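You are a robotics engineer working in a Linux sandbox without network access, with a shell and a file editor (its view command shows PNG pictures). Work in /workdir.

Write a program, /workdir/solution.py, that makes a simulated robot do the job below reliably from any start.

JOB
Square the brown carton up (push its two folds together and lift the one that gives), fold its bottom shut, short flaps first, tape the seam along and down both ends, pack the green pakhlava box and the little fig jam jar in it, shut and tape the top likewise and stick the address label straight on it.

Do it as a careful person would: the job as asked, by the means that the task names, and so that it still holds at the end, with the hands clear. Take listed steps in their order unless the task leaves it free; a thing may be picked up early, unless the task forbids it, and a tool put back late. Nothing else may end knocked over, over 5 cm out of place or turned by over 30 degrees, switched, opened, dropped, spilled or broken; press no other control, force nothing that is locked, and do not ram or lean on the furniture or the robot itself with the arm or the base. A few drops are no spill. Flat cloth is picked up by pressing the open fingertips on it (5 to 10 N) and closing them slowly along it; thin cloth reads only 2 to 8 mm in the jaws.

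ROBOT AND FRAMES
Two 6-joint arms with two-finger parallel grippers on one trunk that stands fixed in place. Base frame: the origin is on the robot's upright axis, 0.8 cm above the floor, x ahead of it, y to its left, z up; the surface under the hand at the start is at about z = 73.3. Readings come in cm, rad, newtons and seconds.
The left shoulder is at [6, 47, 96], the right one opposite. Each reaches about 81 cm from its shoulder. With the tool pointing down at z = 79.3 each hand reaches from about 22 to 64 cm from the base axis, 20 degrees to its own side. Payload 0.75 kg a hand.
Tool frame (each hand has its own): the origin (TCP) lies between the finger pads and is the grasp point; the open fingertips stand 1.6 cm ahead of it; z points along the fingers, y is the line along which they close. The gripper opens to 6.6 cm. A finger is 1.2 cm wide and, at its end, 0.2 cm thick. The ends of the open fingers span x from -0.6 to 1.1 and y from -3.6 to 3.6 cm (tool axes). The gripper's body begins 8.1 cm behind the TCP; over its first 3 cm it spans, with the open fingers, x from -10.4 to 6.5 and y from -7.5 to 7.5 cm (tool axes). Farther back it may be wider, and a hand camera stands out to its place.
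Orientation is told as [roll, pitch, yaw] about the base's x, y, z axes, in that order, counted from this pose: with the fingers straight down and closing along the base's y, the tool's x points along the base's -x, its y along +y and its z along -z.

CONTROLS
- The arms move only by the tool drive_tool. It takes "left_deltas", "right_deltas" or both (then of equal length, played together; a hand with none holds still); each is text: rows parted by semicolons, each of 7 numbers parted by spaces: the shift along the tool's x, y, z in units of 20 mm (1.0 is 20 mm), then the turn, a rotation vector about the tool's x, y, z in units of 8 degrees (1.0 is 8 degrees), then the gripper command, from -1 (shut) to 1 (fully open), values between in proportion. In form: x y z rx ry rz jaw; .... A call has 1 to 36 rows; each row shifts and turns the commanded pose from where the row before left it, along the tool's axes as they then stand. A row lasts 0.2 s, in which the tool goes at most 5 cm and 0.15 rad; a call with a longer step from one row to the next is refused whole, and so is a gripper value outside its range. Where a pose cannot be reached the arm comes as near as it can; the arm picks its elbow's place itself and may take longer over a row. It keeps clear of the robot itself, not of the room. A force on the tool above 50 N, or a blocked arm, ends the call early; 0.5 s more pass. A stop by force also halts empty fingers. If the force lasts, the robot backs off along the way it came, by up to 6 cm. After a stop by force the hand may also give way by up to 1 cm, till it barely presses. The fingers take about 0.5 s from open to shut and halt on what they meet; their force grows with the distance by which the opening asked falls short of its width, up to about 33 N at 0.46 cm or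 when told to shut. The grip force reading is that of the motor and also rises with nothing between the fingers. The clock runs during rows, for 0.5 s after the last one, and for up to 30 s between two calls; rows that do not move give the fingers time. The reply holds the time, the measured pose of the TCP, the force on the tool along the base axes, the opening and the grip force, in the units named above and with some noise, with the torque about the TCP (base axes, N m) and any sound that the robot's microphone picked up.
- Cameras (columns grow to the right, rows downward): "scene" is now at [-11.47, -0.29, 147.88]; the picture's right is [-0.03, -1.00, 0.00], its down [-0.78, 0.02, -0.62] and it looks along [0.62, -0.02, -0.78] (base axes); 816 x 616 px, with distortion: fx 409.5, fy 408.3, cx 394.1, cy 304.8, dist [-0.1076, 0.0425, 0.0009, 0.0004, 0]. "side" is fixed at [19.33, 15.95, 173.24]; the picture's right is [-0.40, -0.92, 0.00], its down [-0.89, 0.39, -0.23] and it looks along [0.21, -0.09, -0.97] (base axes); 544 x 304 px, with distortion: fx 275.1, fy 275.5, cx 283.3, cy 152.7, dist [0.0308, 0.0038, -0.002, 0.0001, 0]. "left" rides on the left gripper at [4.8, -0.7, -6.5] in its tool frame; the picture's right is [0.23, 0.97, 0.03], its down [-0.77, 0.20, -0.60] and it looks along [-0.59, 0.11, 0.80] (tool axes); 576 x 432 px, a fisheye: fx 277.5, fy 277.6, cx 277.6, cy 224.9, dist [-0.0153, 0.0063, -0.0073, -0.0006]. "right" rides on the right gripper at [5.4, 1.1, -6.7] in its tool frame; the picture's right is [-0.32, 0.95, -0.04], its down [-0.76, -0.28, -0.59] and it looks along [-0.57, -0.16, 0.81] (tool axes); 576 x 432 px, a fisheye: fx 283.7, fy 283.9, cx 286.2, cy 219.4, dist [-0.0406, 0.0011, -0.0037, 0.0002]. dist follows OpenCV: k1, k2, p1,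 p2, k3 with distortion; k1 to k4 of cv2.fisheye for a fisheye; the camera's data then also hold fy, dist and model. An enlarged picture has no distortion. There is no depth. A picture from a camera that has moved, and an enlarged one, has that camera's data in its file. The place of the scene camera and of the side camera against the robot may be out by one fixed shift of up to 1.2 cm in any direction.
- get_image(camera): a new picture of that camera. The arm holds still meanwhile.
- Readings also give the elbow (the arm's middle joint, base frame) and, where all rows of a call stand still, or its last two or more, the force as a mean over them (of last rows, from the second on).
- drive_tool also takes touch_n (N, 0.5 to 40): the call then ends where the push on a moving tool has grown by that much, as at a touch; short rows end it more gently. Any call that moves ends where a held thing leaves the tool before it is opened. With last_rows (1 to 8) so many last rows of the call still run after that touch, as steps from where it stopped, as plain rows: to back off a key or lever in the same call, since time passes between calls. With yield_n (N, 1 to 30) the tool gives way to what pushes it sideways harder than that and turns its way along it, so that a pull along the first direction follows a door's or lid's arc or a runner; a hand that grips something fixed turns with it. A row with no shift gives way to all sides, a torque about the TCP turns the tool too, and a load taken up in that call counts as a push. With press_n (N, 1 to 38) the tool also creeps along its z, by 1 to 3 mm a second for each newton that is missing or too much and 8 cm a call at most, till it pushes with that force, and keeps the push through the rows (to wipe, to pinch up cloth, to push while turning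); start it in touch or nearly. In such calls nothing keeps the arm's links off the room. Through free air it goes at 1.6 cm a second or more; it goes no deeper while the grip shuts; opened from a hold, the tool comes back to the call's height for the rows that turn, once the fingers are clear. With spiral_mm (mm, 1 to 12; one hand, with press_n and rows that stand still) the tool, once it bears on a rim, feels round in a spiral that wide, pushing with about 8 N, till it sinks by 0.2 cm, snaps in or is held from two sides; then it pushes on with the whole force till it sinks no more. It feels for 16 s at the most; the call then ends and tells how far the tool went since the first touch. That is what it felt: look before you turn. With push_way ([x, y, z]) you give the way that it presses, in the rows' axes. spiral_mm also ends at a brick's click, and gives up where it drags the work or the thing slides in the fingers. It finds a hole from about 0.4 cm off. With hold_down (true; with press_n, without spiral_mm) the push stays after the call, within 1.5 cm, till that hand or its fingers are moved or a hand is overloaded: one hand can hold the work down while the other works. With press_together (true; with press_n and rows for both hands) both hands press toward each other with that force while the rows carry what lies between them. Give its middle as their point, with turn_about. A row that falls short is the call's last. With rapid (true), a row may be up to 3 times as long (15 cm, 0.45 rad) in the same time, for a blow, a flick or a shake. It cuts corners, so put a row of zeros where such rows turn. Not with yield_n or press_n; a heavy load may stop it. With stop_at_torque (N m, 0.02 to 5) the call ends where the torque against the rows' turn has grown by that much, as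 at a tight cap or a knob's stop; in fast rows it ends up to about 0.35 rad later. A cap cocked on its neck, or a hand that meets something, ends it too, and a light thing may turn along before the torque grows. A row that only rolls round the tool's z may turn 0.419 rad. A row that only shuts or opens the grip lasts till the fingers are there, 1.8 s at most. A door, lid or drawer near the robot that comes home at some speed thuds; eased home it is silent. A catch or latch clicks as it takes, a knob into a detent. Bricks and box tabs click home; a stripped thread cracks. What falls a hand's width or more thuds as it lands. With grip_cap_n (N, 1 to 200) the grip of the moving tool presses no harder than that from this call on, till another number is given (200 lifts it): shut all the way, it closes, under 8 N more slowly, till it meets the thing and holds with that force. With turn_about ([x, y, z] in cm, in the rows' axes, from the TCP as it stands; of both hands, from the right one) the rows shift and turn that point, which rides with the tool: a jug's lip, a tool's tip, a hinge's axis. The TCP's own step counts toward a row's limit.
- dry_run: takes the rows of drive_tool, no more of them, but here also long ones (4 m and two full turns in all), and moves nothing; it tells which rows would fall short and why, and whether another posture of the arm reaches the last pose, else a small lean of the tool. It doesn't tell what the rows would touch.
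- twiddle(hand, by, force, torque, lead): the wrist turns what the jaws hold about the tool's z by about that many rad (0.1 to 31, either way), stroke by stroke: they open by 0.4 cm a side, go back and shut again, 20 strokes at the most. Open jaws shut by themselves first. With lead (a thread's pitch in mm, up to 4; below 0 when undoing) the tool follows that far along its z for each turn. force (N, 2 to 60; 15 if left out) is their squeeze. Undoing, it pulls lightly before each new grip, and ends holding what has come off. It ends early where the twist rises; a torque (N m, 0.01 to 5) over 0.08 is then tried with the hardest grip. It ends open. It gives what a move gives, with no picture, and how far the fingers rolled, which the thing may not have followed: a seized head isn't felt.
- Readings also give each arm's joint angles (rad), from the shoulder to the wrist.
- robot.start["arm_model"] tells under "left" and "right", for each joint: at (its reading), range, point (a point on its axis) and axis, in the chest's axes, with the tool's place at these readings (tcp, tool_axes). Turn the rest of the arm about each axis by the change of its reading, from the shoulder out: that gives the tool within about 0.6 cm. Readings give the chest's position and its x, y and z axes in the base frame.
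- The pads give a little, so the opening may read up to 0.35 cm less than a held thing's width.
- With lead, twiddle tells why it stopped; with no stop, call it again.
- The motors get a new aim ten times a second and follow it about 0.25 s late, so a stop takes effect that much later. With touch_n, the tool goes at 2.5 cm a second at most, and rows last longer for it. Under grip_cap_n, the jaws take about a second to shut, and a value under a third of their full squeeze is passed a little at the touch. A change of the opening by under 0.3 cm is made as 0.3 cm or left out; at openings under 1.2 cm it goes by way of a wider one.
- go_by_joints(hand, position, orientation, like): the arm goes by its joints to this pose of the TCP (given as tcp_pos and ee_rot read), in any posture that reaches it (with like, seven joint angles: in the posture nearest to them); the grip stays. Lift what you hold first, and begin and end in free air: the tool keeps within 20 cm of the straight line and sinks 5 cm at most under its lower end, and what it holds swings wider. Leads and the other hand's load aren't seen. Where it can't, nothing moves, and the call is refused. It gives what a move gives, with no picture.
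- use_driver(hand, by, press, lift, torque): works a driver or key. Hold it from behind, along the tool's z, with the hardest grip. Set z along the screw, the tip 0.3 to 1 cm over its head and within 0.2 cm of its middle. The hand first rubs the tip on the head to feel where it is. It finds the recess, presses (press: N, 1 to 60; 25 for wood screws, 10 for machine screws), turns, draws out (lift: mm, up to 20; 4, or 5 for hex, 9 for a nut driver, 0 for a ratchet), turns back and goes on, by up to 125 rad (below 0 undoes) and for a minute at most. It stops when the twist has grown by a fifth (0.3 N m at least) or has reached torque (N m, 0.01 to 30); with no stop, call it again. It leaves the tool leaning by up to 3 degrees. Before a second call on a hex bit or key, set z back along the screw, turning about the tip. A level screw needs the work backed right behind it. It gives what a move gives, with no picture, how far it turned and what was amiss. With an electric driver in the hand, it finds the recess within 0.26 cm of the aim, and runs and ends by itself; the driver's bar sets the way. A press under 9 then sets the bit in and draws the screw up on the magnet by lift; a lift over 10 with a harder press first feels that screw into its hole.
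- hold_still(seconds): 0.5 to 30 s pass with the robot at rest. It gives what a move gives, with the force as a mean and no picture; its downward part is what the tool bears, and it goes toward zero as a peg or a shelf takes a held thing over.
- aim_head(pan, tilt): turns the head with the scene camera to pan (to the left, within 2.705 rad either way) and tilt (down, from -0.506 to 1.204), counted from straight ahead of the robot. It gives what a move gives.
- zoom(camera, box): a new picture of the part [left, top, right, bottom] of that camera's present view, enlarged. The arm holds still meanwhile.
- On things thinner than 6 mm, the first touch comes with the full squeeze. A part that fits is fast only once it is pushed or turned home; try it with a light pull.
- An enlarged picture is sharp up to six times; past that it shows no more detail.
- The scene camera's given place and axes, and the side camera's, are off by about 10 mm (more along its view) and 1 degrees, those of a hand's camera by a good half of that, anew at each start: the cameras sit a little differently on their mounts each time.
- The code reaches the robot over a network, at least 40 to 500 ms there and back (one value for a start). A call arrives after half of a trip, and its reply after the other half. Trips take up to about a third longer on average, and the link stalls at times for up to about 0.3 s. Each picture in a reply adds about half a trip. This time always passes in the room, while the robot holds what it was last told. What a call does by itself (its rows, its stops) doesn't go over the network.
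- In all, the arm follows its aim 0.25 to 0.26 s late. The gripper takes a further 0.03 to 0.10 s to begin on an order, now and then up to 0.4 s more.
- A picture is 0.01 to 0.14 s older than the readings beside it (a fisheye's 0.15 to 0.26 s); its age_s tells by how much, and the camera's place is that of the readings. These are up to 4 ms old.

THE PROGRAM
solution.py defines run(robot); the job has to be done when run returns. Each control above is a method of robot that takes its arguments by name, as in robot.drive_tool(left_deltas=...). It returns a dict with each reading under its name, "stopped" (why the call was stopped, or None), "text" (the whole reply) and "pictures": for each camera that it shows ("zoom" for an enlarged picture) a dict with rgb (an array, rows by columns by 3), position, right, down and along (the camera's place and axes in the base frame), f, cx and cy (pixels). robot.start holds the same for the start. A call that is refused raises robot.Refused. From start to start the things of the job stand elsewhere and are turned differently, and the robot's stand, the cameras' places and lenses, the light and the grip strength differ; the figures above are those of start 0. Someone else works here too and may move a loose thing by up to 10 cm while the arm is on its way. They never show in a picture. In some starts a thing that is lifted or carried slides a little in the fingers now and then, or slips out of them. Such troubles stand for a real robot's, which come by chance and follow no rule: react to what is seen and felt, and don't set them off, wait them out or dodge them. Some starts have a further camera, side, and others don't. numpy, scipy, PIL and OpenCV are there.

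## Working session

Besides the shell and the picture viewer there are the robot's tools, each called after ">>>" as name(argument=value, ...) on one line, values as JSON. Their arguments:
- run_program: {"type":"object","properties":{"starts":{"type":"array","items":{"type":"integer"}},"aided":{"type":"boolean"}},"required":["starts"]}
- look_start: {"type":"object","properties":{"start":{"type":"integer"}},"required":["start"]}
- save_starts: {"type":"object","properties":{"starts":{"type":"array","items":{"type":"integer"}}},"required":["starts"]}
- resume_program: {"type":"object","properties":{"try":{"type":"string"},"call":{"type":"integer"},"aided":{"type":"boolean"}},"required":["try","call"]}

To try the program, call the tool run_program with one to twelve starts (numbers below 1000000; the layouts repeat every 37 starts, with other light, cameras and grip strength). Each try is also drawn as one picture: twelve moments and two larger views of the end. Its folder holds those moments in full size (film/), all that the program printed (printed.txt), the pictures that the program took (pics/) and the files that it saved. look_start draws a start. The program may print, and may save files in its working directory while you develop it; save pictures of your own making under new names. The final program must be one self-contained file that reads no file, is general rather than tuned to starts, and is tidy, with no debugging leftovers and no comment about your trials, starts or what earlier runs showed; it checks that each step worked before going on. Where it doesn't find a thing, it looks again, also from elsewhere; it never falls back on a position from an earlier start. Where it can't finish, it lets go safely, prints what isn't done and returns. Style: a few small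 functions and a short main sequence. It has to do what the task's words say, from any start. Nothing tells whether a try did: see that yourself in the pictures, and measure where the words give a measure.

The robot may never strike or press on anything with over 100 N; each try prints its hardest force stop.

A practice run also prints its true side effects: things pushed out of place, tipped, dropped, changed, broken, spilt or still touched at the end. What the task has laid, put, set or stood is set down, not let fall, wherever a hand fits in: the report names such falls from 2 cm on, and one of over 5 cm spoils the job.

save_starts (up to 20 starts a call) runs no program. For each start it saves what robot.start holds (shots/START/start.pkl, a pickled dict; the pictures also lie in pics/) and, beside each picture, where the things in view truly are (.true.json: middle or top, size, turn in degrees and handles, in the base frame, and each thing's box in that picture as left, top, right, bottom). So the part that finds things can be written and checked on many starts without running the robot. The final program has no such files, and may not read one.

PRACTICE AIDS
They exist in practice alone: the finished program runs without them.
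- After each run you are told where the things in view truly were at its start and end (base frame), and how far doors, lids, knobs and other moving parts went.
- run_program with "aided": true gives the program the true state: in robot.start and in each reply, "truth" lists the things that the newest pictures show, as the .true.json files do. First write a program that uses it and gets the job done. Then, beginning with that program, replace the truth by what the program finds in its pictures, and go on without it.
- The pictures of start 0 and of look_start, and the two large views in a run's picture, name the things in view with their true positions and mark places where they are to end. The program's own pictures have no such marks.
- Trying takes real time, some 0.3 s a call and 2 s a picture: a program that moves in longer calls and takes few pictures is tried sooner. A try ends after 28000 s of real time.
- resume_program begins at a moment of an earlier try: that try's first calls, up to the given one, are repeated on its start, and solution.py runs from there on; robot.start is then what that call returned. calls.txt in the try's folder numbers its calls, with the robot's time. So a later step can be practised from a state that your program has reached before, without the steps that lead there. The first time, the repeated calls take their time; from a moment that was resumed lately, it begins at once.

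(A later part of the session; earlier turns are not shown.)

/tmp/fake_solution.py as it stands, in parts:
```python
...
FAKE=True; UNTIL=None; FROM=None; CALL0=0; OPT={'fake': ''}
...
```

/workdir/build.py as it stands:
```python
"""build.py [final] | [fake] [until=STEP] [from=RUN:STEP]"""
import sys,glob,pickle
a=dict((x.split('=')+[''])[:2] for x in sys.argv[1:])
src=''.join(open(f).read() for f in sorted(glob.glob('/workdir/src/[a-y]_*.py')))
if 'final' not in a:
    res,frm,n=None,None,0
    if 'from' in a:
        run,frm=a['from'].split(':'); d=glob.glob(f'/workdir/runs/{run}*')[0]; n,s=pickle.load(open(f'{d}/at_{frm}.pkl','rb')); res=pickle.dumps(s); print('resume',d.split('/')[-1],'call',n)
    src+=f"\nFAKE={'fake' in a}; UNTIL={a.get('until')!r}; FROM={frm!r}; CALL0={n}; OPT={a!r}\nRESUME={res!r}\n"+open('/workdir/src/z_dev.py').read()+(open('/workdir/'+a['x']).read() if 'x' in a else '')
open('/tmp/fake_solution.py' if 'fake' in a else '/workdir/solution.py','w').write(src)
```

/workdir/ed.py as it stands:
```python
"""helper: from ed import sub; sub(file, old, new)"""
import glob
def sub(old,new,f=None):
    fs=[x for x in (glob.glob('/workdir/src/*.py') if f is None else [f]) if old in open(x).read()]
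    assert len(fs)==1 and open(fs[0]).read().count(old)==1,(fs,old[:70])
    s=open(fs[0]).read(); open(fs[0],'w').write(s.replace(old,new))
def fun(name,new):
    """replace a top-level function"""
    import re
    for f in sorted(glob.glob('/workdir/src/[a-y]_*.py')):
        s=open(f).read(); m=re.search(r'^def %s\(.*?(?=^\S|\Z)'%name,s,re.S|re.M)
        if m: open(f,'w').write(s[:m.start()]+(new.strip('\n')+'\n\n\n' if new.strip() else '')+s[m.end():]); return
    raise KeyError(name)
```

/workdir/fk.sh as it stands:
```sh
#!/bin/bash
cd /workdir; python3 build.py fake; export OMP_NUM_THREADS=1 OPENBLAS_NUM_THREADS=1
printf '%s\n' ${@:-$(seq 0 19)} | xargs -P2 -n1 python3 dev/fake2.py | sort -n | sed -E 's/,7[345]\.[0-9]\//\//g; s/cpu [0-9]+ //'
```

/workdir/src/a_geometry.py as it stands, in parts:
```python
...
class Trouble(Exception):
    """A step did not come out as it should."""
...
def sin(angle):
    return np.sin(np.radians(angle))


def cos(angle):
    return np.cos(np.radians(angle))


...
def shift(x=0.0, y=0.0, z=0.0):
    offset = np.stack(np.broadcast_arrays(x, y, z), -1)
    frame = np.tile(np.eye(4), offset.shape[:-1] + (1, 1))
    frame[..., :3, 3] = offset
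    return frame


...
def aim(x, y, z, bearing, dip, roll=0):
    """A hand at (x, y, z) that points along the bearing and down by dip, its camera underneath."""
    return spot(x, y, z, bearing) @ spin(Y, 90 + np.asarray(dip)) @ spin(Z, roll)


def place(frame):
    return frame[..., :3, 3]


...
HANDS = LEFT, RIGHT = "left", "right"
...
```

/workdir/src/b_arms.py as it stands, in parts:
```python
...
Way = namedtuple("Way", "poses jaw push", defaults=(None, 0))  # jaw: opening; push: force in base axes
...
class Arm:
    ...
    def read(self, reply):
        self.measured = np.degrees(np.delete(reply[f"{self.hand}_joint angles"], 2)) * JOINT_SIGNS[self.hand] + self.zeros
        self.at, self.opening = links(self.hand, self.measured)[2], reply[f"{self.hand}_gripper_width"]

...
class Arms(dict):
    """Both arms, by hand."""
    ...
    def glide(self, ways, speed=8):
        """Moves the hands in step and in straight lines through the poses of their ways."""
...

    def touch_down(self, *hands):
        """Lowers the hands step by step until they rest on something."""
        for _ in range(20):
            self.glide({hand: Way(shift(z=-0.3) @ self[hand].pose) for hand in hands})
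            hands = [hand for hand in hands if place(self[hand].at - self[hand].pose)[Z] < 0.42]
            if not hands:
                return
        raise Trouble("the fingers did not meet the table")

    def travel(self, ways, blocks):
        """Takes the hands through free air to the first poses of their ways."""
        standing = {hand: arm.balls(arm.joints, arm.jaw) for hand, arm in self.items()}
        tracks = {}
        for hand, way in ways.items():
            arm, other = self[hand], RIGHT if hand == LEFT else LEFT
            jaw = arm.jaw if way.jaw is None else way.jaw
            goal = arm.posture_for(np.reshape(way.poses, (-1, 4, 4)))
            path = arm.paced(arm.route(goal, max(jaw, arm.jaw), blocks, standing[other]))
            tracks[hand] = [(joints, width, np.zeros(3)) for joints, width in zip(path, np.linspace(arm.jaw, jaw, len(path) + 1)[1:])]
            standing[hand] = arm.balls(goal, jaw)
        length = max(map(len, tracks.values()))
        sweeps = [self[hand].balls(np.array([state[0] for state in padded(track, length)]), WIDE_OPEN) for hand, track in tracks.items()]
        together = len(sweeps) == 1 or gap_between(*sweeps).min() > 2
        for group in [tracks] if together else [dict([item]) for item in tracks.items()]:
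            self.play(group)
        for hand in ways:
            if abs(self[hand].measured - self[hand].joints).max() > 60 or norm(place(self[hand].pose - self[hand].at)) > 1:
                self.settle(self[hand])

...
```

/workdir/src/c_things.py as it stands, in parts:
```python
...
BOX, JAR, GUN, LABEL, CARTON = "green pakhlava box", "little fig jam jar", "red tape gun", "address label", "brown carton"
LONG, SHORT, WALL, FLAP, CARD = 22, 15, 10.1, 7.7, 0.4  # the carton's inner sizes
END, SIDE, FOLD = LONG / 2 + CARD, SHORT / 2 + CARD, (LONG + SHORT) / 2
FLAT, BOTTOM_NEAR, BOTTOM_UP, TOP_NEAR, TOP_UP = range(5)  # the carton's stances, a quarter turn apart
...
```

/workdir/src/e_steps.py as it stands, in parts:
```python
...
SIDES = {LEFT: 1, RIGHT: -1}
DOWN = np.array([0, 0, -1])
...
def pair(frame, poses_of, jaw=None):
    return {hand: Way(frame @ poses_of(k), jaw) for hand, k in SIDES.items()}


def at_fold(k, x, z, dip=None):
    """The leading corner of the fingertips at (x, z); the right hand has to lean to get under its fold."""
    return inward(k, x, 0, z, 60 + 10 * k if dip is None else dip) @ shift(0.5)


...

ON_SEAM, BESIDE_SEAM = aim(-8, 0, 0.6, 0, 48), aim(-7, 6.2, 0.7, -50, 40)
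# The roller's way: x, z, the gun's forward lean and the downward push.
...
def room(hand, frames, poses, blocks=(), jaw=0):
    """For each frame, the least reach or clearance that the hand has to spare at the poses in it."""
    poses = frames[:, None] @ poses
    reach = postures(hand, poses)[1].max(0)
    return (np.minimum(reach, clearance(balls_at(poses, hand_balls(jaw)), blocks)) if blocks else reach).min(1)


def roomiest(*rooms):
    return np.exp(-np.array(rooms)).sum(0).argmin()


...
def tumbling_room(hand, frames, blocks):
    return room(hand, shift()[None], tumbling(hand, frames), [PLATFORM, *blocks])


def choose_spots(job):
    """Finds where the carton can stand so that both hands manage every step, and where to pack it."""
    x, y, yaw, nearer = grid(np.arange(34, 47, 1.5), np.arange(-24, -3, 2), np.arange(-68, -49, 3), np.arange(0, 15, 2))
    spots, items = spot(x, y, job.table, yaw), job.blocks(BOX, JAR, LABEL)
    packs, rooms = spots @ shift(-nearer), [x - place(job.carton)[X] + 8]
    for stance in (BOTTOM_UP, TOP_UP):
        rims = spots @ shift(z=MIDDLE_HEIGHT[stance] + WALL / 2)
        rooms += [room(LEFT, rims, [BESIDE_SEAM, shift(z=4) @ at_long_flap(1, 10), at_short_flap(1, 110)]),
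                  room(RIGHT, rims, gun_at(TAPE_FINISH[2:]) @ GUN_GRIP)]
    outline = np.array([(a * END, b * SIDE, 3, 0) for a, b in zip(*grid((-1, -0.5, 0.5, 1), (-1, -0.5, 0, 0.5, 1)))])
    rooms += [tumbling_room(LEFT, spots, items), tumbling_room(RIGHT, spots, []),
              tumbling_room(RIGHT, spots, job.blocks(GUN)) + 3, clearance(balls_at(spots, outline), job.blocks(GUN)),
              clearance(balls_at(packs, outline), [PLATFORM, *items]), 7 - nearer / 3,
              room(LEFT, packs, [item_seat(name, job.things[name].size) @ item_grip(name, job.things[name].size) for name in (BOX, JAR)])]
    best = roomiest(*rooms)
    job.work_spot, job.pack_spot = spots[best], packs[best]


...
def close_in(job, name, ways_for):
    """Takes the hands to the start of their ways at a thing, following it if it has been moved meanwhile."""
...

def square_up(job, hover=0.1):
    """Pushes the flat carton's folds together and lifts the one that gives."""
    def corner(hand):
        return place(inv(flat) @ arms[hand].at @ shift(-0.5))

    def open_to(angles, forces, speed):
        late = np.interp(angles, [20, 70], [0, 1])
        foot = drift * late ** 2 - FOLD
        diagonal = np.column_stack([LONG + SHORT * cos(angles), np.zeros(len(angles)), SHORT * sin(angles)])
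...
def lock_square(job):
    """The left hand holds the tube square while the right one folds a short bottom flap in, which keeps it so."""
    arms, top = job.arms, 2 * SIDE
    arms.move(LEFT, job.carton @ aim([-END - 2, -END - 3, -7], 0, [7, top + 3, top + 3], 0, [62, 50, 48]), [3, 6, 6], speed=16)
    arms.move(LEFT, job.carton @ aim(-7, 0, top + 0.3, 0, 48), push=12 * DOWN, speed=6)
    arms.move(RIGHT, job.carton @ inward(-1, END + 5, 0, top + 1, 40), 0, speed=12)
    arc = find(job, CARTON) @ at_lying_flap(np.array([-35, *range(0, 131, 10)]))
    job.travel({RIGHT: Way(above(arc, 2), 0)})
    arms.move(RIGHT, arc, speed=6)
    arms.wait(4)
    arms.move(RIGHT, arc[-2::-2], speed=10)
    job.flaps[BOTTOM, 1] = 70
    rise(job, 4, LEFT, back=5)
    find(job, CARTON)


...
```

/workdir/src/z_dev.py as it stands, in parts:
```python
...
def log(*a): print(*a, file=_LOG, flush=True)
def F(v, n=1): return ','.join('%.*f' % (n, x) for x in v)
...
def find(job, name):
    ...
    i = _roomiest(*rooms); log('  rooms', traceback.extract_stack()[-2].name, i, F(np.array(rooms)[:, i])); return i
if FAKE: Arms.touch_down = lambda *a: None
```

View /workdir/m.png

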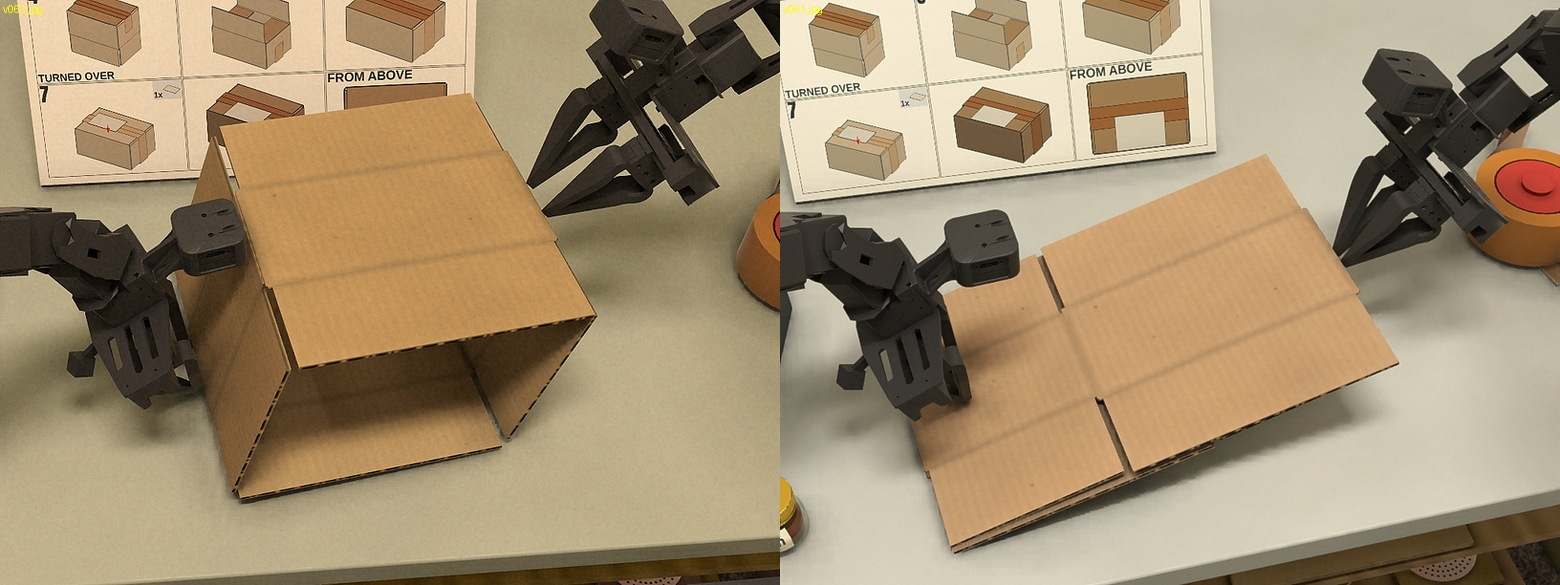

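```bash
cd /workdir && cat > /tmp/p.py <<'E'
import sys; sys.path.insert(0,'/workdir')
from ed import *
fun('square_up','''
def square_up(job, hover=0.12):
    """Pushes the flat carton's folds together and lifts the one that gives."""
    def corner(hand):
        return place(inv(flat) @ arms[hand].at @ shift(-0.5))

    def open_to(angles, forces, speed):
        late, last = np.interp(angles, [25, 70], [0, 1]), np.interp(angles, [50, 85], [0, 1])
        foot, climb = drift * late - FOLD, 3.3 * last
        diagonal = np.column_stack([LONG + SHORT * cos(angles), np.zeros(len(angles)), SHORT * sin(angles)])
        push = diagonal @ flat[:3, :3].T * (forces / norm(diagonal, axis=1))[:, None]
        left = at_fold(1, foot + climb * cos(angles), floor[LEFT] + 0.4 * late + climb, 70 - 26 * last)
        right = at_fold(-1, foot + diagonal[:, X], floor[RIGHT] + hover + diagonal[:, Z], 50 - 10 * late)
        arms.glide({LEFT: Way(flat @ left, 3 * late, push * (0.8, 0.8, 0) + np.outer(late == 0, 3 * DOWN)),
                    RIGHT: Way(flat @ right, 3 * late, -push)}, speed)
        return norm(corner(RIGHT) - corner(LEFT))

    arms = job.arms
    ways = close_in(job, CARTON, lambda flat: pair(flat, lambda k: at_fold(k, -k * (FOLD + 0.8), [8, 1.2, 0.55 - 0.15 * k]), 0))
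    arms.glide({hand: way._replace(push=np.outer([0, 0, 6], DOWN)) for hand, way in ways.items()}, speed=4)
    flat = job.carton
    floor = {hand: corner(hand)[Z] for hand in HANDS}
    arms.glide({hand: Way(flat @ at_fold(k, -k * (FOLD + np.array([0.8, 0.1])), floor[hand] + 0.2)) for hand, k in SIDES.items()}, speed=2)
    squeezed = open_to([0, 0, 0, 0, 2, 6], [0, 9, 18, 18, 18, 18], 3)
    log("z", F([corner(h)[Z] - floor[h] for h in HANDS], 2))
    opened = open_to([15, 25], [18, 18], 4)
    log("chords", F([squeezed, opened], 2), "floor", F(floor.values(), 2), "drift", drift)
    if not 0.35 < squeezed - opened < 1.8 or opened < 34.5:
        open_to([2], [8], 6)
        raise Trouble("the carton did not open")
    open_to([30, 40, 50, 60, 70, 80, 92], [15, 12, 10, 8, 7, 6, 6], 6)
    job.carton, job.stance = flat @ shift(drift - SHORT / 2 + CARD), BOTTOM_NEAR
    find(job, CARTON)
''')
s=open('/workdir/src/b_arms.py').read(); i=s.index('    def touch_down'); j=s.index('    def travel(self, ways, blocks)'); open('/workdir/src/b_arms.py','w').write(s[:i]+s[j:])
sub('if FAKE: Arms.touch_down = lambda *a: None\n','')
E
python3 /tmp/p.py; ./fk.sh | grep -o '^[0-9]* \|FAILED.*\|\(square\|lock\)[^ ]*' | tr '\n' ' ' && python3 build.py
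cat > lg.sh <<'E'
#!/bin/bash
# lg.sh RUN [fromstep] : short log of every start ; lg.sh RUN_startN from to : with the moves
cd /workdir
if [ -n "$3" ]; then sed -n "/STEP $2 /,/STEP $3 /p" runs/$1*/log.txt | cut -c1-${W:-150}; else
for d in runs/$1*; do echo "== $d"; sed -n "/STEP ${2:-square} /,\$p" $d/log.txt | grep -v '^  \. \|rooms\| d -\?0.0,-\?0.0,-\?0.0/-\?0 ' | sed -E 's/,7[345]\.[0-9]\//\//g; s/,-?0.0\//\//; s/ [bt][a-z]=0//g; s/ tilt 0//' | cut -c1-${W:-220}; done; fi
E
chmod +x lg.sh
```

```text
0  FAILED square NameError("name 'drift' is not defined") [('square_up', 704), ('open_to', 689)] room.r.q5=0 1  FAILED square NameError("name 'drift' is not defined") [('square_up', 704), ('open_to', 689)] square.r.q1=0 2  FAILED square NameError("name 'drift' is not defined") [('square_up', 704), ('open_to', 689)] room.r.q5=0 3  FAILED square NameError("name 'drift' is not defined") [('square_up', 704), ('open_to', 689)]  4  FAILED square NameError("name 'drift' is not defined") [('square_up', 704), ('open_to', 689)]  5  FAILED square NameError("name 'drift' is not defined") [('square_up', 704), ('open_to', 689)]  6  FAILED square NameError("name 'drift' is not defined") [('square_up', 704), ('open_to', 689)]  7  FAILED square NameError("name 'drift' is not defined") [('square_up', 704), ('open_to', 689)]  8  FAILED square NameError("name 'drift' is not defined") [('square_up', 704), ('open_to', 689)]  9  FAILED square NameError("name 'drift' is not defined") [('square_up', 704), ('open_to', 689)]  10  FAILED square NameError("name 'drift' is not defined") [('square_up', 704), ('open_to', 689)]  11  FAILED square NameError("name 'drift' is not defined") [('square_up', 704), ('open_to', 689)] square.l.q1=0 12  FAILED square NameError("name 'drift' is not defined") [('square_up',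 704), ('open_to', 689)]  13  FAILED square NameError("name 'drift' is not defined") [('square_up', 704), ('open_to', 689)] room.r.q5=0 14  FAILED square NameError("name 'drift' is not defined") [('square_up', 704), ('open_to', 689)]  15  FAILED square NameError("name 'drift' is not defined") [('square_up', 704), ('open_to', 689)]  16  FAILED square NameError("name 'drift' is not defined") [('square_up', 704), ('open_to', 689)]  17  FAILED square NameError("name 'drift' is not defined") [('square_up', 704), ('open_to', 689)]  18  FAILED square NameError("name 'drift' is not defined") [('square_up', 704), ('open_to', 689)]  19  FAILED square NameError("name 'drift' is not defined") [('square_up', 704), ('open_to', 689)] room.r.q5=0 
```

>>> run_program(starts=[0,6,9], aided=true)

```text
start 0: the program ran to its end; ended at 103 s after 55 calls; force stops 0; side effects: none; picture: runs/059_start0/film.png
truly, at the start (base frame, cm): brown carton middle [44.0, -7.0, 73.4], turned -80.0 degrees; green pakhlava box middle [37.1, 32.1, 75.0], turned 0.0 degrees; brown carton inside top [39.6, -7.8, 81.1], turned -80.0 degrees; little fig jam jar middle [39.6, 20.7, 75.6], turned -108.0 degrees; address label middle [54.5, 27.6, 80.8], turned -91.0 degrees; label feeder middle [57.1, 27.6, 77.0], turned -91.0 degrees; brown carton left bottom flap middle [35.0, -5.0, 74.1], turned to 0.0 degrees (shut 90.0, open 0.0); brown carton front bottom flap middle [35.2, -8.6, 73.4], turned to 0.0 degrees (shut 90.0, open 0.0); brown carton left wall middle [43.4, -3.6, 74.1], turned to 2.0 degrees (shut 90.0, open 0.0); brown carton back bottom flap middle [37.8, -23.3, 74.3], turned to 0.0 degrees (shut 90.0, open 0.0); brown carton back wall middle [46.6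, -21.8, 74.3], turned to 178.0 degrees (shut 90.0, open 0.0); brown carton left top flap middle [51.8, -2.1, 74.1], turned to 0.0 degrees (shut 90.0, open 0.0); brown carton front top flap middle [52.7, -5.5, 73.4], turned to 0.0 degrees (shut 90.0, open 0.0); brown carton back top flap middle [55.3, -20.3, 74.3], turned to 0.0 degrees (shut 90.0, open 0.0); red tape gun middle [48.4, -41.6, 76.1], turned 11.0 degrees
truly, at the end (base frame, cm): brown carton middle [44.0, -7.0, 73.4], turned -80.0 degrees; green pakhlava box middle [37.1, 32.1, 75.0], turned 0.0 degrees; brown carton inside top [39.6, -7.8, 81.1], turned -80.0 degrees; little fig jam jar middle [39.6, 20.7, 75.6], turned -108.0 degrees; address label middle [54.5, 27.6, 80.8], turned -91.0 degrees; brown carton left wall middle [43.4, -3.6, 74.1], turned to 2.0 degrees (shut 90.0, open 0.0); brown carton right wall middle [47.2, -25.3, 73.7], turned to 2.0 degrees (shut 90.0, open 0.0); brown carton left bottom flap middle [35.0, -5.0, 74.1], turned to 0.0 degrees (shut 90.0, open 0.0); brown carton right top flap middle [55.5, -23.8, 73.7], turned to -0.0 degrees (shut 90.0, open 0.0); brown carton back wall middle [46.6, -21.8, 74.3], turned to 178.0 degrees (shut 90.0, open 0.0); brown carton left top flap middle [51.8, -2.1, 74.1], turned to 0.0 degrees (shut 90.0, open 0.0); brown carton right bottom flap middle [38.8, -26.7, 73.7], turned to -0.0 degrees (shut 90.0, open 0.0); brown carton front bottom flap middle [35.2, -8.6, 73.4], turned to 0.0 degrees (shut 90.0, open 0.0); brown carton back top flap middle [55.3, -20.3, 74.3], turned to 0.0 degrees (shut 90.0, open 0.0); brown carton front top flap middle [52.7, -5.5, 73.4], turned to 0.0 degrees (shut 90.0, open 0.0); brown carton back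 bottom flap middle [37.8, -23.3, 74.3], turned to 0.0 degrees (shut 90.0, open 0.0)
truly, parts that move: brown carton left bottom flap turns from 90 (shut) to 0 (open) degrees: 0 at the start, 0 to 0 on the way, 0 at the end; brown carton front bottom flap turns from 90 (shut) to 0 (open) degrees: 0 at the start, 0 to 0 on the way, 0 at the end; brown carton left wall turns from 90 (shut) to 0 (open) degrees: 2 at the start, 2 to 2 on the way, 2 at the end; brown carton back bottom flap turns from 90 (shut) to 0 (open) degrees: 0 at the start, 0 to 0 on the way, 0 at the end; brown carton back wall turns from 90 (shut) to 0 (open) degrees: 178 at the start, 178 to 178 on the way, 178 at the end; brown carton left top flap turns from 90 (shut) to 0 (open) degrees: 0 at the start, 0 to 0 on the way, 0 at the end; brown carton front top flap turns from 90 (shut) to 0 (open) degrees: 0 at the start, 0 to 0 on the way, 0 at the end; brown carton back top flap turns from 90 (shut) to 0 (open) degrees: 0 at the start, 0 to 0 on the way, 0 at the end

start 6: the program ran to its end; ended at 80 s after 55 calls; force stops 0; side effects: pc carton left is still touched; picture: runs/059_start6/film.png
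truly, at the start (base frame, cm): brown carton middle [49.3, -5.6, 73.4], turned -79.0 degrees; green pakhlava box middle [35.5, 30.1, 74.9], turned 38.0 degrees; brown carton inside top [44.9, -6.4, 81.1], turned -79.0 degrees; little fig jam jar middle [38.2, 18.6, 75.6], turned -108.0 degrees; address label middle [54.5, 25.2, 80.8], turned -97.0 degrees; brown carton left bottom flap middle [40.3, -3.8, 74.1], turned to 0.0 degrees (shut 90.0, open 0.0); brown carton front bottom flap middle [40.6, -7.3, 73.4], turned to 0.0 degrees (shut 90.0, open 0.0); label feeder middle [57.1, 24.9, 77.0], turned -97.0 degrees; brown carton back bottom flap middle [43.5, -22.0, 74.3], turned to 0.0 degrees (shut 90.0, open 0.0); brown carton left wall middle [48.7, -2.1, 74.1], turned to 2.0 degrees (shut 90.0, open 0.0); brown carton back wall middle [52.2, -20.3, 74.3], turned to 178.0 degrees (shut 90.0, open 0.0); brown carton left top flap middle [57.0, -0.5, 74.1], turned to 0.0 degrees (shut 90.0, open 0.0); brown carton front top flap middle [58.0, -3.9, 73.4], turned to 0.0 degrees (shut 90.0, open 0.0)
truly, at the end (base frame, cm): brown carton middle [49.7, -6.1, 73.4], turned -80.0 degrees; green pakhlava box middle [35.5, 30.1, 74.9], turned 38.0 degrees; brown carton inside top [45.3, -6.9, 81.1], turned -80.0 degrees; little fig jam jar middle [38.2, 18.6, 75.6], turned -108.0 degrees; address label middle [54.5, 25.2, 80.8], turned -97.0 degrees; brown carton left wall middle [49.1, -2.7, 74.1], turned to 2.0 degrees (shut 90.0, open 0.0); brown carton right wall middle [52.8, -24.4, 73.7], turned to 2.0 degrees (shut 90.0, open 0.0); brown carton left top flap middle [57.5, -1.3, 74.1], turned to 0.0 degrees (shut 90.0, open 0.0); brown carton left bottom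 flap middle [40.7, -4.1, 74.1], turned to 0.0 degrees (shut 90.0, open 0.0); brown carton right top flap middle [61.2, -23.0, 73.7], turned to -0.0 degrees (shut 90.0, open 0.0); brown carton back wall middle [52.2, -20.9, 74.3], turned to 178.0 degrees (shut 90.0, open 0.0); brown carton right bottom flap middle [44.4, -25.8, 73.7], turned to -0.0 degrees (shut 90.0, open 0.0); brown carton front top flap middle [58.5, -4.7, 73.4], turned to 0.0 degrees (shut 90.0, open 0.0); brown carton front bottom flap middle [40.9, -7.6, 73.4], turned to 0.0 degrees (shut 90.0, open 0.0); brown carton back top flap middle [61.0, -19.4, 74.3], turned to 0.0 degrees (shut 90.0, open 0.0); brown carton back bottom flap middle [43.4, -22.4, 74.3], turned to 0.0 degrees (shut 90.0, open 0.0)
truly, parts that move: brown carton left bottom flap turns from 90 (shut) to 0 (open) degrees: 0 at the start, 0 to 0 on the way, 0 at the end; brown carton front bottom flap turns from 90 (shut) to 0 (open) degrees: 0 at the start, 0 to 0 on the way, 0 at the end; brown carton back bottom flap turns from 90 (shut) to 0 (open) degrees: 0 at the start, 0 to 0 on the way, 0 at the end; brown carton left wall turns from 90 (shut) to 0 (open) degrees: 2 at the start, 2 to 2 on the way, 2 at the end; brown carton back wall turns from 90 (shut) to 0 (open) degrees: 178 at the start, 178 to 178 on the way, 178 at the end; brown carton left top flap turns from 90 (shut) to 0 (open) degrees: 0 at the start, 0 to 0 on the way, 0 at the end; brown carton front top flap turns from 90 (shut) to 0 (open) degrees: 0 at the start, 0 to 0 on the way, 0 at the end; brown carton back top flap turns from 90 (shut) to 0 (open) degrees: 0 at the start, 0 to 0 on the way, 0 at the end

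start 9: the program ran to its end; ended at 80 s after 55 calls; force stops 0; side effects: pc carton left is still touched; picture: runs/059_start9/film.png
truly, at the start (base frame, cm): brown carton middle [42.7, -6.4, 73.5], turned -105.0 degrees; green pakhlava box middle [35.9, 32.4, 75.0], turned 25.0 degrees; brown carton inside top [38.4, -5.2, 81.2], turned -105.0 degrees; little fig jam jar middle [33.4, 21.2, 75.8], turned -84.0 degrees; address label middle [49.7, 30.7, 80.8], turned -91.0 degrees; label feeder middle [52.3, 30.7, 77.1], turned -91.0 degrees; brown carton left bottom flap middle [35.4, -0.8, 74.1], turned to 0.0 degrees (shut 90.0, open 0.0); brown carton front bottom flap middle [34.1, -4.1, 73.5], turned to 0.0 degrees (shut 90.0, open 0.0); brown carton back bottom flap middle [30.3, -18.6, 74.4], turned to 0.0 degrees (shut 90.0, open 0.0); brown carton left wall middle [43.6, -3.0, 74.1], turned to 2.0 degrees (shut 90.0, open 0.0); brown carton back wall middle [38.8, -20.8, 74.4], turned to 178.0 degrees (shut 90.0, open 0.0); brown carton left top flap middle [51.8, -5.2, 74.1], turned to 0.0 degrees (shut 90.0, open 0.0); brown carton front top flap middle [51.3, -8.7, 73.5], turned to 0.0 degrees (shut 90.0, open 0.0); brown carton back top flap middle [47.4, -23.1, 74.4], turned to 0.0 degrees (shut 90.0, open 0.0)
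truly, at the end (base frame, cm): brown carton middle [42.7, -6.5, 73.5], turned -105.0 degrees; green pakhlava box middle [35.9, 32.4, 75.0], turned 25.0 degrees; brown carton inside top [38.4, -5.3, 81.2], turned -105.0 degrees; little fig jam jar middle [33.4, 21.2, 75.8], turned -84.0 degrees; address label middle [49.7, 30.7, 80.8], turned -91.0 degrees; brown carton left wall middle [43.6, -3.1, 74.1], turned to 2.0 degrees (shut 90.0, open 0.0); brown carton right wall middle [37.9, -24.4, 73.8], turned to 2.0 degrees (shut 90.0, open 0.0); brown carton left top flap middle [51.8, -5.3, 74.1], turned to 0.0 degrees (shut 90.0, open 0.0); brown carton left bottom flap middle [35.4, -0.9, 74.1], turned to 0.0 degrees (shut 90.0, open 0.0); brown carton right bottom flap middle [29.7, -22.1, 73.8], turned to -0.0 degrees (shut 90.0, open 0.0); brown carton back wall middle [38.8, -21.0, 74.4], turned to 178.0 degrees (shut 90.0, open 0.0); brown carton right top flap middle [46.1, -26.6, 73.8], turned to -0.0 degrees (shut 90.0, open 0.0); brown carton front top flap middle [51.3, -8.8, 73.5], turned to 0.0 degrees (shut 90.0, open 0.0); brown carton front bottom flap middle [34.1, -4.2, 73.5], turned to 0.0 degrees (shut 90.0, open 0.0); brown carton back bottom flap middle [30.2, -18.6, 74.4], turned to 0.0 degrees (shut 90.0, open 0.0); brown carton back top flap middle [47.4, -23.3, 74.4], turned to 0.0 degrees (shut 90.0, open 0.0)
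truly, parts that move: brown carton left bottom flap turns from 90 (shut) to 0 (open) degrees: 0 at the start, 0 to 0 on the way, 0 at the end; brown carton front bottom flap turns from 90 (shut) to 0 (open) degrees: 0 at the start, 0 to 0 on the way, 0 at the end; brown carton back bottom flap turns from 90 (shut) to 0 (open) degrees: 0 at the start, 0 to 0 on the way, 0 at the end; brown carton left wall turns from 90 (shut) to 0 (open) degrees: 2 at the start, 2 to 2 on the way, 2 at the end; brown carton back wall turns from 90 (shut) to 0 (open) degrees: 178 at the start, 178 to 178 on the way, 178 at the end; brown carton left top flap turns from 90 (shut) to 0 (open) degrees: 0 at the start, 0 to 0 on the way, 0 at the end; brown carton front top flap turns from 90 (shut) to 0 (open) degrees: 0 at the start, 0 to 0 on the way, 0 at the end; brown carton back top flap turns from 90 (shut) to 0 (open) degrees: 0 at the start, 0 to 0 on the way, 0 at the end
```

```bash
cd /workdir && ./lg.sh 059 | head -120
```

```text
== runs/059_start0
STEP square 49 t=88
FAILED square NameError("name 'drift' is not defined") [('square_up', 704), ('open_to', 689)]
  END z0.2 wl=2 [('green pakhla', [37.1, 32.1, 75.0], 0.0, 0), ('little fig j', [39.6, 20.7, 75.6], -108.0, 0), ('address labe', [54.5, 27.6, 80.8], -91.0, 0)]
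== runs/059_start6
STEP square 49 t=68
FAILED square NameError("name 'drift' is not defined") [('square_up', 704), ('open_to', 689)]
  END z0.2 wl=2 [('green pakhla', [35.5, 30.1, 74.9], 38.0, 0), ('little fig j', [38.2, 18.6, 75.6], -108.0, 0), ('address labe', [54.5, 25.2, 80.8], -97.0, 0)]
== runs/059_start9
STEP square 49 t=72
FAILED square NameError("name 'drift' is not defined") [('square_up', 704), ('open_to', 689)]
  END z0.2 wl=2 [('green pakhla', [35.9, 32.4, 75.0], 25.0, 0), ('little fig j', [33.4, 21.2, 75.8], -84.0, 0), ('address labe', [49.7, 30.7, 80.8], -91.0, 0)]
```

```bash
cd /workdir && cat > /tmp/p.py <<'E'
import sys; sys.path.insert(0,'/workdir')
from ed import *
sub('''    flat = job.carton
    floor = {''','''    flat, drift = job.carton, best_drift(job)
    floor = {''')
sub('''def choose_spots(job):''','''def best_drift(job):
    """How far the carton should slide to the right as it opens, for both hands to get at it afterward."""
    drifts, blocks = np.arange(0, 13), job.blocks(*job.things)
    tubes = job.carton @ shift(drifts - SHORT / 2)
    return drifts[roomiest(*(tumbling_room(hand, tubes, blocks) for hand in HANDS), 7 - drifts / 4,
                           room(LEFT, tubes, [ON_TUBE, at_fold(1, -END, 4, 44)], blocks))]


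def choose_spots(job):''')
sub('''ON_SEAM, BESIDE_SEAM = ''','''ON_TUBE, ON_SEAM, BESIDE_SEAM = aim(-7, 0, 2 * SIDE + 0.3, 0, 48), ''')
sub('''job.carton @ aim(-7, 0, top + 0.3, 0, 48), push''','''job.carton @ ON_TUBE, push''')
E
python3 /tmp/p.py; ./fk.sh | grep -o '^[0-9]* \|FAILED.*\|\(square\|lock\)[^ ]*' | tr '\n' ' ' | cut -c1-900 && python3 build.py
```

```text
0  1  square.r.q1=0 2  3  4  5  6  7  8  9  lock.r.body=-1 10  11  square.l.q1=0 12  13  square.l.q1=0 lock.l.q2=0 14  15  16  lock.r.body=-1.2 17  18  19  
```

>>> run_program(starts=[0,6,9], aided=true)

```text
start 0: the program ran to its end; ended at 150 s after 78 calls; force stops 0; side effects: the hand isn't clear of pc jar; picture: runs/060_start0/film.png
truly, at the start (base frame, cm): brown carton middle [44.0, -7.0, 73.4], turned -80.0 degrees; green pakhlava box middle [37.1, 32.1, 75.0], turned 0.0 degrees; brown carton inside top [39.6, -7.8, 81.1], turned -80.0 degrees; little fig jam jar middle [39.6, 20.7, 75.6], turned -108.0 degrees; address label middle [54.5, 27.6, 80.8], turned -91.0 degrees; label feeder middle [57.1, 27.6, 77.0], turned -91.0 degrees; brown carton left bottom flap middle [35.0, -5.0, 74.1], turned to 0.0 degrees (shut 90.0, open 0.0); brown carton front bottom flap middle [35.2, -8.6, 73.4], turned to 0.0 degrees (shut 90.0, open 0.0); brown carton left wall middle [43.4, -3.6, 74.1], turned to 2.0 degrees (shut 90.0, open 0.0); brown carton back bottom flap middle [37.8, -23.3, 74.3], turned to 0.0 degrees (shut 90.0, open 0.0); brown carton back wall middle [46.6, -21.8, 74.3], turned to 178.0 degrees (shut 90.0, open 0.0); brown carton left top flap middle [51.8, -2.1, 74.1], turned to 0.0 degrees (shut 90.0, open 0.0); brown carton front top flap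 middle [52.7, -5.5, 73.4], turned to 0.0 degrees (shut 90.0, open 0.0); brown carton back top flap middle [55.3, -20.3, 74.3], turned to 0.0 degrees (shut 90.0, open 0.0); red tape gun middle [48.4, -41.6, 76.1], turned 11.0 degrees
truly, at the end (base frame, cm): brown carton middle [45.1, 7.6, 73.4], turned -70.0 degrees; green pakhlava box middle [37.1, 32.1, 75.0], turned 0.0 degrees; brown carton inside top [40.9, 6.1, 81.1], turned -70.0 degrees; little fig jam jar middle [39.3, 21.0, 75.6], turned -109.0 degrees; address label middle [54.5, 28.0, 80.8], turned -92.0 degrees; brown carton left wall middle [43.2, 12.6, 78.5], turned to 39.2 degrees (shut 90.0, open 0.0); brown carton left bottom flap middle [35.3, 9.7, 78.5], turned to 0.1 degrees (shut 90.0, open 0.0); brown carton right wall middle [50.9, -8.3, 78.2], turned to 39.2 degrees (shut 90.0, open 0.0); brown carton left top flap middle [51.2, 15.5, 78.4], turned to 1.5 degrees (shut 90.0, open 0.0); brown carton right bottom flap middle [42.9, -11.2, 78.3], turned to 1.1 degrees (shut 90.0, open 0.0); brown carton front bottom flap middle [36.7, 4.5, 73.5], turned to 0.8 degrees (shut 90.0, open 0.0); brown carton right top flap middle [58.9, -5.3, 78.2], turned to 0.0 degrees (shut 90.0, open 0.0); brown carton back wall middle [49.1, -3.3, 83.3], turned to 140.8 degrees (shut 90.0, open 0.0); brown carton front top flap middle [53.4, 10.7, 73.4], turned to 0.2 degrees (shut 90.0, open 0.0); brown carton back bottom flap middle [40.7, -6.4, 83.3], turned to -0.9 degrees (shut 90.0, open 0.0); brown carton back top flap middle [57.4, -0.2, 83.3], turned to 0.1 degrees (shut 90.0, open 0.0)
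truly, parts that move: brown carton left bottom flap turns from 90 (shut) to 0 (open) degrees: 0 at the start, 0 to 0.1 on the way, 0.1 at the end; brown carton front bottom flap turns from 90 (shut) to 0 (open) degrees: 0 at the start, 0 to 0.9 on the way, 0.8 at the end; brown carton left wall turns from 90 (shut) to 0 (open) degrees: 2 at the start, 2 to 122.6 on the way, 39.2 at the end; brown carton back bottom flap turns from 90 (shut) to 0 (open) degrees: 0 at the start, -4.7 to 0 on the way, -0.9 at the end; brown carton back wall turns from 90 (shut) to 0 (open) degrees: 178 at the start, 57.3 to 178 on the way, 140.8 at the end; brown carton left top flap turns from 90 (shut) to 0 (open) degrees: 0 at the start, 0 to 1.7 on the way, 1.5 at the end; brown carton front top flap turns from 90 (shut) to 0 (open) degrees: 0 at the start, 0 to 1.5 on the way, 0.2 at the end; brown carton back top flap turns from 90 (shut) to 0 (open) degrees: 0 at the start, 0 to 0.1 on the way, 0.1 at the end

start 6: the program ran to its end; ended at 120 s after 74 calls; force stops 1, the hardest at 50 N; side effects: pc label feed is still touched; pc carton right is still touched; picture: runs/060_start6/film.png
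truly, at the start (base frame, cm): brown carton middle [49.3, -5.6, 73.4], turned -79.0 degrees; green pakhlava box middle [35.5, 30.1, 74.9], turned 38.0 degrees; brown carton inside top [44.9, -6.4, 81.1], turned -79.0 degrees; little fig jam jar middle [38.2, 18.6, 75.6], turned -108.0 degrees; address label middle [54.5, 25.2, 80.8], turned -97.0 degrees; brown carton left bottom flap middle [40.3, -3.8, 74.1], turned to 0.0 degrees (shut 90.0, open 0.0); brown carton front bottom flap middle [40.6, -7.3, 73.4], turned to 0.0 degrees (shut 90.0, open 0.0); label feeder middle [57.1, 24.9, 77.0], turned -97.0 degrees; brown carton back bottom flap middle [43.5, -22.0, 74.3], turned to 0.0 degrees (shut 90.0, open 0.0); brown carton left wall middle [48.7, -2.1, 74.1], turned to 2.0 degrees (shut 90.0, open 0.0); brown carton back wall middle [52.2, -20.3, 74.3], turned to 178.0 degrees (shut 90.0, open 0.0); brown carton left top flap middle [57.0, -0.5, 74.1], turned to 0.0 degrees (shut 90.0, open 0.0); brown carton front top flap middle [58.0, -3.9, 73.4], turned to 0.0 degrees (shut 90.0, open 0.0)
truly, at the end (base frame, cm): brown carton middle [49.0, 7.1, 74.9], turned -89.0 degrees; green pakhlava box middle [35.5, 30.1, 74.9], turned 38.0 degrees; brown carton inside top [44.6, 6.0, 82.5], turned -89.0 degrees; little fig jam jar middle [38.0, 20.0, 75.6], turned -115.0 degrees; address label middle [55.5, 24.1, 80.8], turned -91.0 degrees; brown carton left wall middle [48.9, 11.6, 80.7], turned to 38.7 degrees (shut 90.0, open 0.0); brown carton left top flap middle [57.4, 11.7, 80.6], turned to 1.5 degrees (shut 90.0, open 0.0); brown carton right wall middle [49.4, -10.4, 77.3], turned to 38.7 degrees (shut 90.0, open 0.0); brown carton front top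 flap middle [57.9, 7.3, 75.0], turned to 0.4 degrees (shut 90.0, open 0.0); brown carton right top flap middle [57.9, -10.2, 77.3], turned to -0.0 degrees (shut 90.0, open 0.0); brown carton back wall middle [49.3, -5.8, 83.0], turned to 141.3 degrees (shut 90.0, open 0.0); brown carton right bottom flap middle [40.9, -10.5, 77.3], turned to 0.9 degrees (shut 90.0, open 0.0); brown carton left bottom flap middle [40.4, 11.4, 80.6], turned to 0.8 degrees (shut 90.0, open 0.0); brown carton back top flap middle [58.2, -5.6, 83.0], turned to 0.1 degrees (shut 90.0, open 0.0); brown carton back bottom flap middle [40.4, -6.0, 83.1], turned to -1.0 degrees (shut 90.0, open 0.0); brown carton front bottom flap middle [40.1, 6.9, 74.9], turned to 0.2 degrees (shut 90.0, open 0.0)
truly, parts that move: brown carton left bottom flap turns from 90 (shut) to 0 (open) degrees: 0 at the start, 0 to 0.8 on the way, 0.8 at the end; brown carton front bottom flap turns from 90 (shut) to 0 (open) degrees: 0 at the start, 0 to 0.2 on the way, 0.2 at the end; brown carton back bottom flap turns from 90 (shut) to 0 (open) degrees: 0 at the start, -2.3 to 0.1 on the way, -1 at the end; brown carton left wall turns from 90 (shut) to 0 (open) degrees: 2 at the start, 2 to 127.6 on the way, 38.7 at the end; brown carton back wall turns from 90 (shut) to 0 (open) degrees: 178 at the start, 52.4 to 178 on the way, 141.3 at the end; brown carton left top flap turns from 90 (shut) to 0 (open) degrees: 0 at the start, 0 to 1.5 on the way, 1.5 at the end; brown carton front top flap turns from 90 (shut) to 0 (open) degrees: 0 at the start, 0 to 1.1 on the way, 0.4 at the end; brown carton back top flap turns from 90 (shut) to 0 (open) degrees: 0 at the start, 0 to 0.1 on the way, 0.1 at the end

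start 9: the program ran to its end; ended at 86 s after 58 calls; force stops 0; side effects: pc carton right is still touched; pc carton back is still touched; pc carton left is still touched; picture: runs/060_start9/film.png
truly, at the start (base frame, cm): brown carton middle [42.7, -6.4, 73.5], turned -105.0 degrees; green pakhlava box middle [35.9, 32.4, 75.0], turned 25.0 degrees; brown carton inside top [38.4, -5.2, 81.2], turned -105.0 degrees; little fig jam jar middle [33.4, 21.2, 75.8], turned -84.0 degrees; address label middle [49.7, 30.7, 80.8], turned -91.0 degrees; label feeder middle [52.3, 30.7, 77.1], turned -91.0 degrees; brown carton left bottom flap middle [35.4, -0.8, 74.1], turned to 0.0 degrees (shut 90.0, open 0.0); brown carton front bottom flap middle [34.1, -4.1, 73.5], turned to 0.0 degrees (shut 90.0, open 0.0); brown carton back bottom flap middle [30.3, -18.6, 74.4], turned to 0.0 degrees (shut 90.0, open 0.0); brown carton left wall middle [43.6, -3.0, 74.1], turned to 2.0 degrees (shut 90.0, open 0.0); brown carton back wall middle [38.8, -20.8, 74.4], turned to 178.0 degrees (shut 90.0, open 0.0); brown carton left top flap middle [51.8, -5.2, 74.1], turned to 0.0 degrees (shut 90.0, open 0.0); brown carton front top flap middle [51.3, -8.7, 73.5], turned to 0.0 degrees (shut 90.0, open 0.0); brown carton back top flap middle [47.4, -23.1, 74.4], turned to 0.0 degrees (shut 90.0, open 0.0)
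truly, at the end (base frame, cm): brown carton middle [42.9, -6.5, 73.5], turned -107.0 degrees; green pakhlava box middle [35.9, 32.4, 75.0], turned 25.0 degrees; brown carton inside top [38.7, -5.1, 81.2], turned -107.0 degrees; little fig jam jar middle [33.4, 21.2, 75.8], turned -84.0 degrees; address label middle [49.7, 30.7, 80.8], turned -91.0 degrees; brown carton left wall middle [44.0, -3.1, 74.5], turned to 4.9 degrees (shut 90.0, open 0.0); brown carton right wall middle [37.5, -24.1, 74.1], turned to 4.9 degrees (shut 90.0, open 0.0); brown carton left top flap middle [52.1, -5.6, 74.5], turned to 0.0 degrees (shut 90.0, open 0.0); brown carton left bottom flap middle [35.9, -0.6, 74.5], turned to 0.0 degrees (shut 90.0, open 0.0); brown carton right bottom flap middle [29.4, -21.6, 74.1], turned to -0.0 degrees (shut 90.0, open 0.0); brown carton back wall middle [38.6, -20.7, 75.2], turned to 175.2 degrees (shut 90.0, open 0.0); brown carton right top flap middle [45.6, -26.6, 74.1], turned to -0.0 degrees (shut 90.0, open 0.0); brown carton front top flap middle [51.4, -9.1, 73.5], turned to 0.0 degrees (shut 90.0, open 0.0); brown carton front bottom flap middle [34.5, -3.8, 73.5], turned to 0.0 degrees (shut 90.0, open 0.0); brown carton back bottom flap middle [30.1, -18.1, 75.2], turned to 0.0 degrees (shut 90.0, open 0.0); brown carton back top flap middle [47.0, -23.3, 75.2], turned to 0.0 degrees (shut 90.0, open 0.0)
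truly, parts that move: brown carton left bottom flap turns from 90 (shut) to 0 (open) degrees: 0 at the start, 0 to 0 on the way, 0 at the end; brown carton front bottom flap turns from 90 (shut) to 0 (open) degrees: 0 at the start, 0 to 0 on the way, 0 at the end; brown carton back bottom flap turns from 90 (shut) to 0 (open) degrees: 0 at the start, 0 to 0 on the way, 0 at the end; brown carton left wall turns from 90 (shut) to 0 (open) degrees: 2 at the start, 2 to 4.9 on the way, 4.9 at the end; brown carton back wall turns from 90 (shut) to 0 (open) degrees: 178 at the start, 175.1 to 178 on the way, 175.2 at the end; brown carton left top flap turns from 90 (shut) to 0 (open) degrees: 0 at the start, 0 to 0 on the way, 0 at the end; brown carton front top flap turns from 90 (shut) to 0 (open) degrees: 0 at the start, 0 to 0 on the way, 0 at the end; brown carton back top flap turns from 90 (shut) to 0 (open) degrees: 0 at the start, 0 to 0 on the way, 0 at the end
```

```bash
cd /workdir && ./lg.sh 060 | head -120
```

```text
== runs/060_start0
STEP square 49 t=87
z 0.02,1.70
chords 36.55,35.59 floor 0.44,0.77 drift 4
  58 CARTON 44.1,-8.9/-79 d -2.5,-0.2/1 z2.2 tilt 10 wl=102 wr=102
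STEP lock 58 t=109
  62 CARTON 42.9,-12.3/-82 d 3.2,-1.8/-3 z0.2 wl=53
  68 CARTON 44.6,-2.7/-87 d -9.3,3.0/-5 z0.2 br=1 wl=48 wr=48
STEP t1 68 t=137
  71 CARTON 45.3,-1.4/-84 d -1.3,0.8/3 z0.2 br=1 wl=53 wr=53
  73 CARTON 45.7,0.1/-79 d -1.4,0.5/5 z0.2 br=1 wl=52 wr=52
  75 CARTON 45.8,1.2/-76 d -1.1,0.3/3 z0.2 br=1 wl=53 wr=53
FAILED t1 Trouble('the move was cut short: stopped in row 4 (right hand): the arm was blocked (hand on something outside); the commanded pose is now the measured one') [('tumble', 752), ('glide', 324), ('play', 302), ('c
  END z0.2 br=1 tl=1 wl=39 [('green pakhla', [37.1, 32.1, 75.0], 0.0, 0), ('little fig j', [39.3, 21.0, 75.6], -109.0, 0), ('address labe', [54.5, 28.0, 80.8], -92.0, 0)]
== runs/060_start6
STEP square 49 t=68
z -0.04,1.78
chords 36.83,35.71 floor 0.16,0.65 drift 5
  58 CARTON 49.7,-9.7/-79 d -1.3,-0.4/-0 z2.0 tilt 10 wl=102 wr=102
STEP lock 58 t=88
  62 CARTON 49.5,-11.2/-77 d 1.4,-0.5/2 z7.5 tilt 31 wl=101 wr=101
  68 CARTON 49.7,-3.8/-94 d -7.1,1.8/-17 z0.2 bb=-1 br=1 tf=1 wl=51 wr=51
STEP t1 68 t=113
  71 CARTON 49.7,-3.6/-94 d -0.2,-0.0/0 z0.2 bb=-1 br=1 tf=1 wl=53 wr=53
FAILED t1 Trouble('the move was cut short: stopped in row 4 (left hand): the force on the tool passed its limit at 50 N (the readings are from after the stop); the commanded pose is now the measured one') [('tumble', 752
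  END z1.7 tilt 8 bb=-1 tl=1 wl=38 [('green pakhla', [35.5, 30.1, 74.9], 38.0, 0), ('little fig j', [38.0, 20.0, 75.6], -115.0, 0), ('address labe', [55.5, 24.1, 80.8], -91.0, 0)]
== runs/060_start9
STEP square 49 t=72
z 0.25,2.03
chords 36.67,36.55 floor 0.64,0.50 drift 7
FAILED square Trouble('the carton did not open') [('square_up', 718)]
  END z0.2 wl=4 [('green pakhla', [35.9, 32.4, 75.0], 25.0, 0), ('little fig j', [33.4, 21.2, 75.8], -84.0, 0), ('address labe', [49.7, 30.7, 80.8], -91.0, 0)]
```

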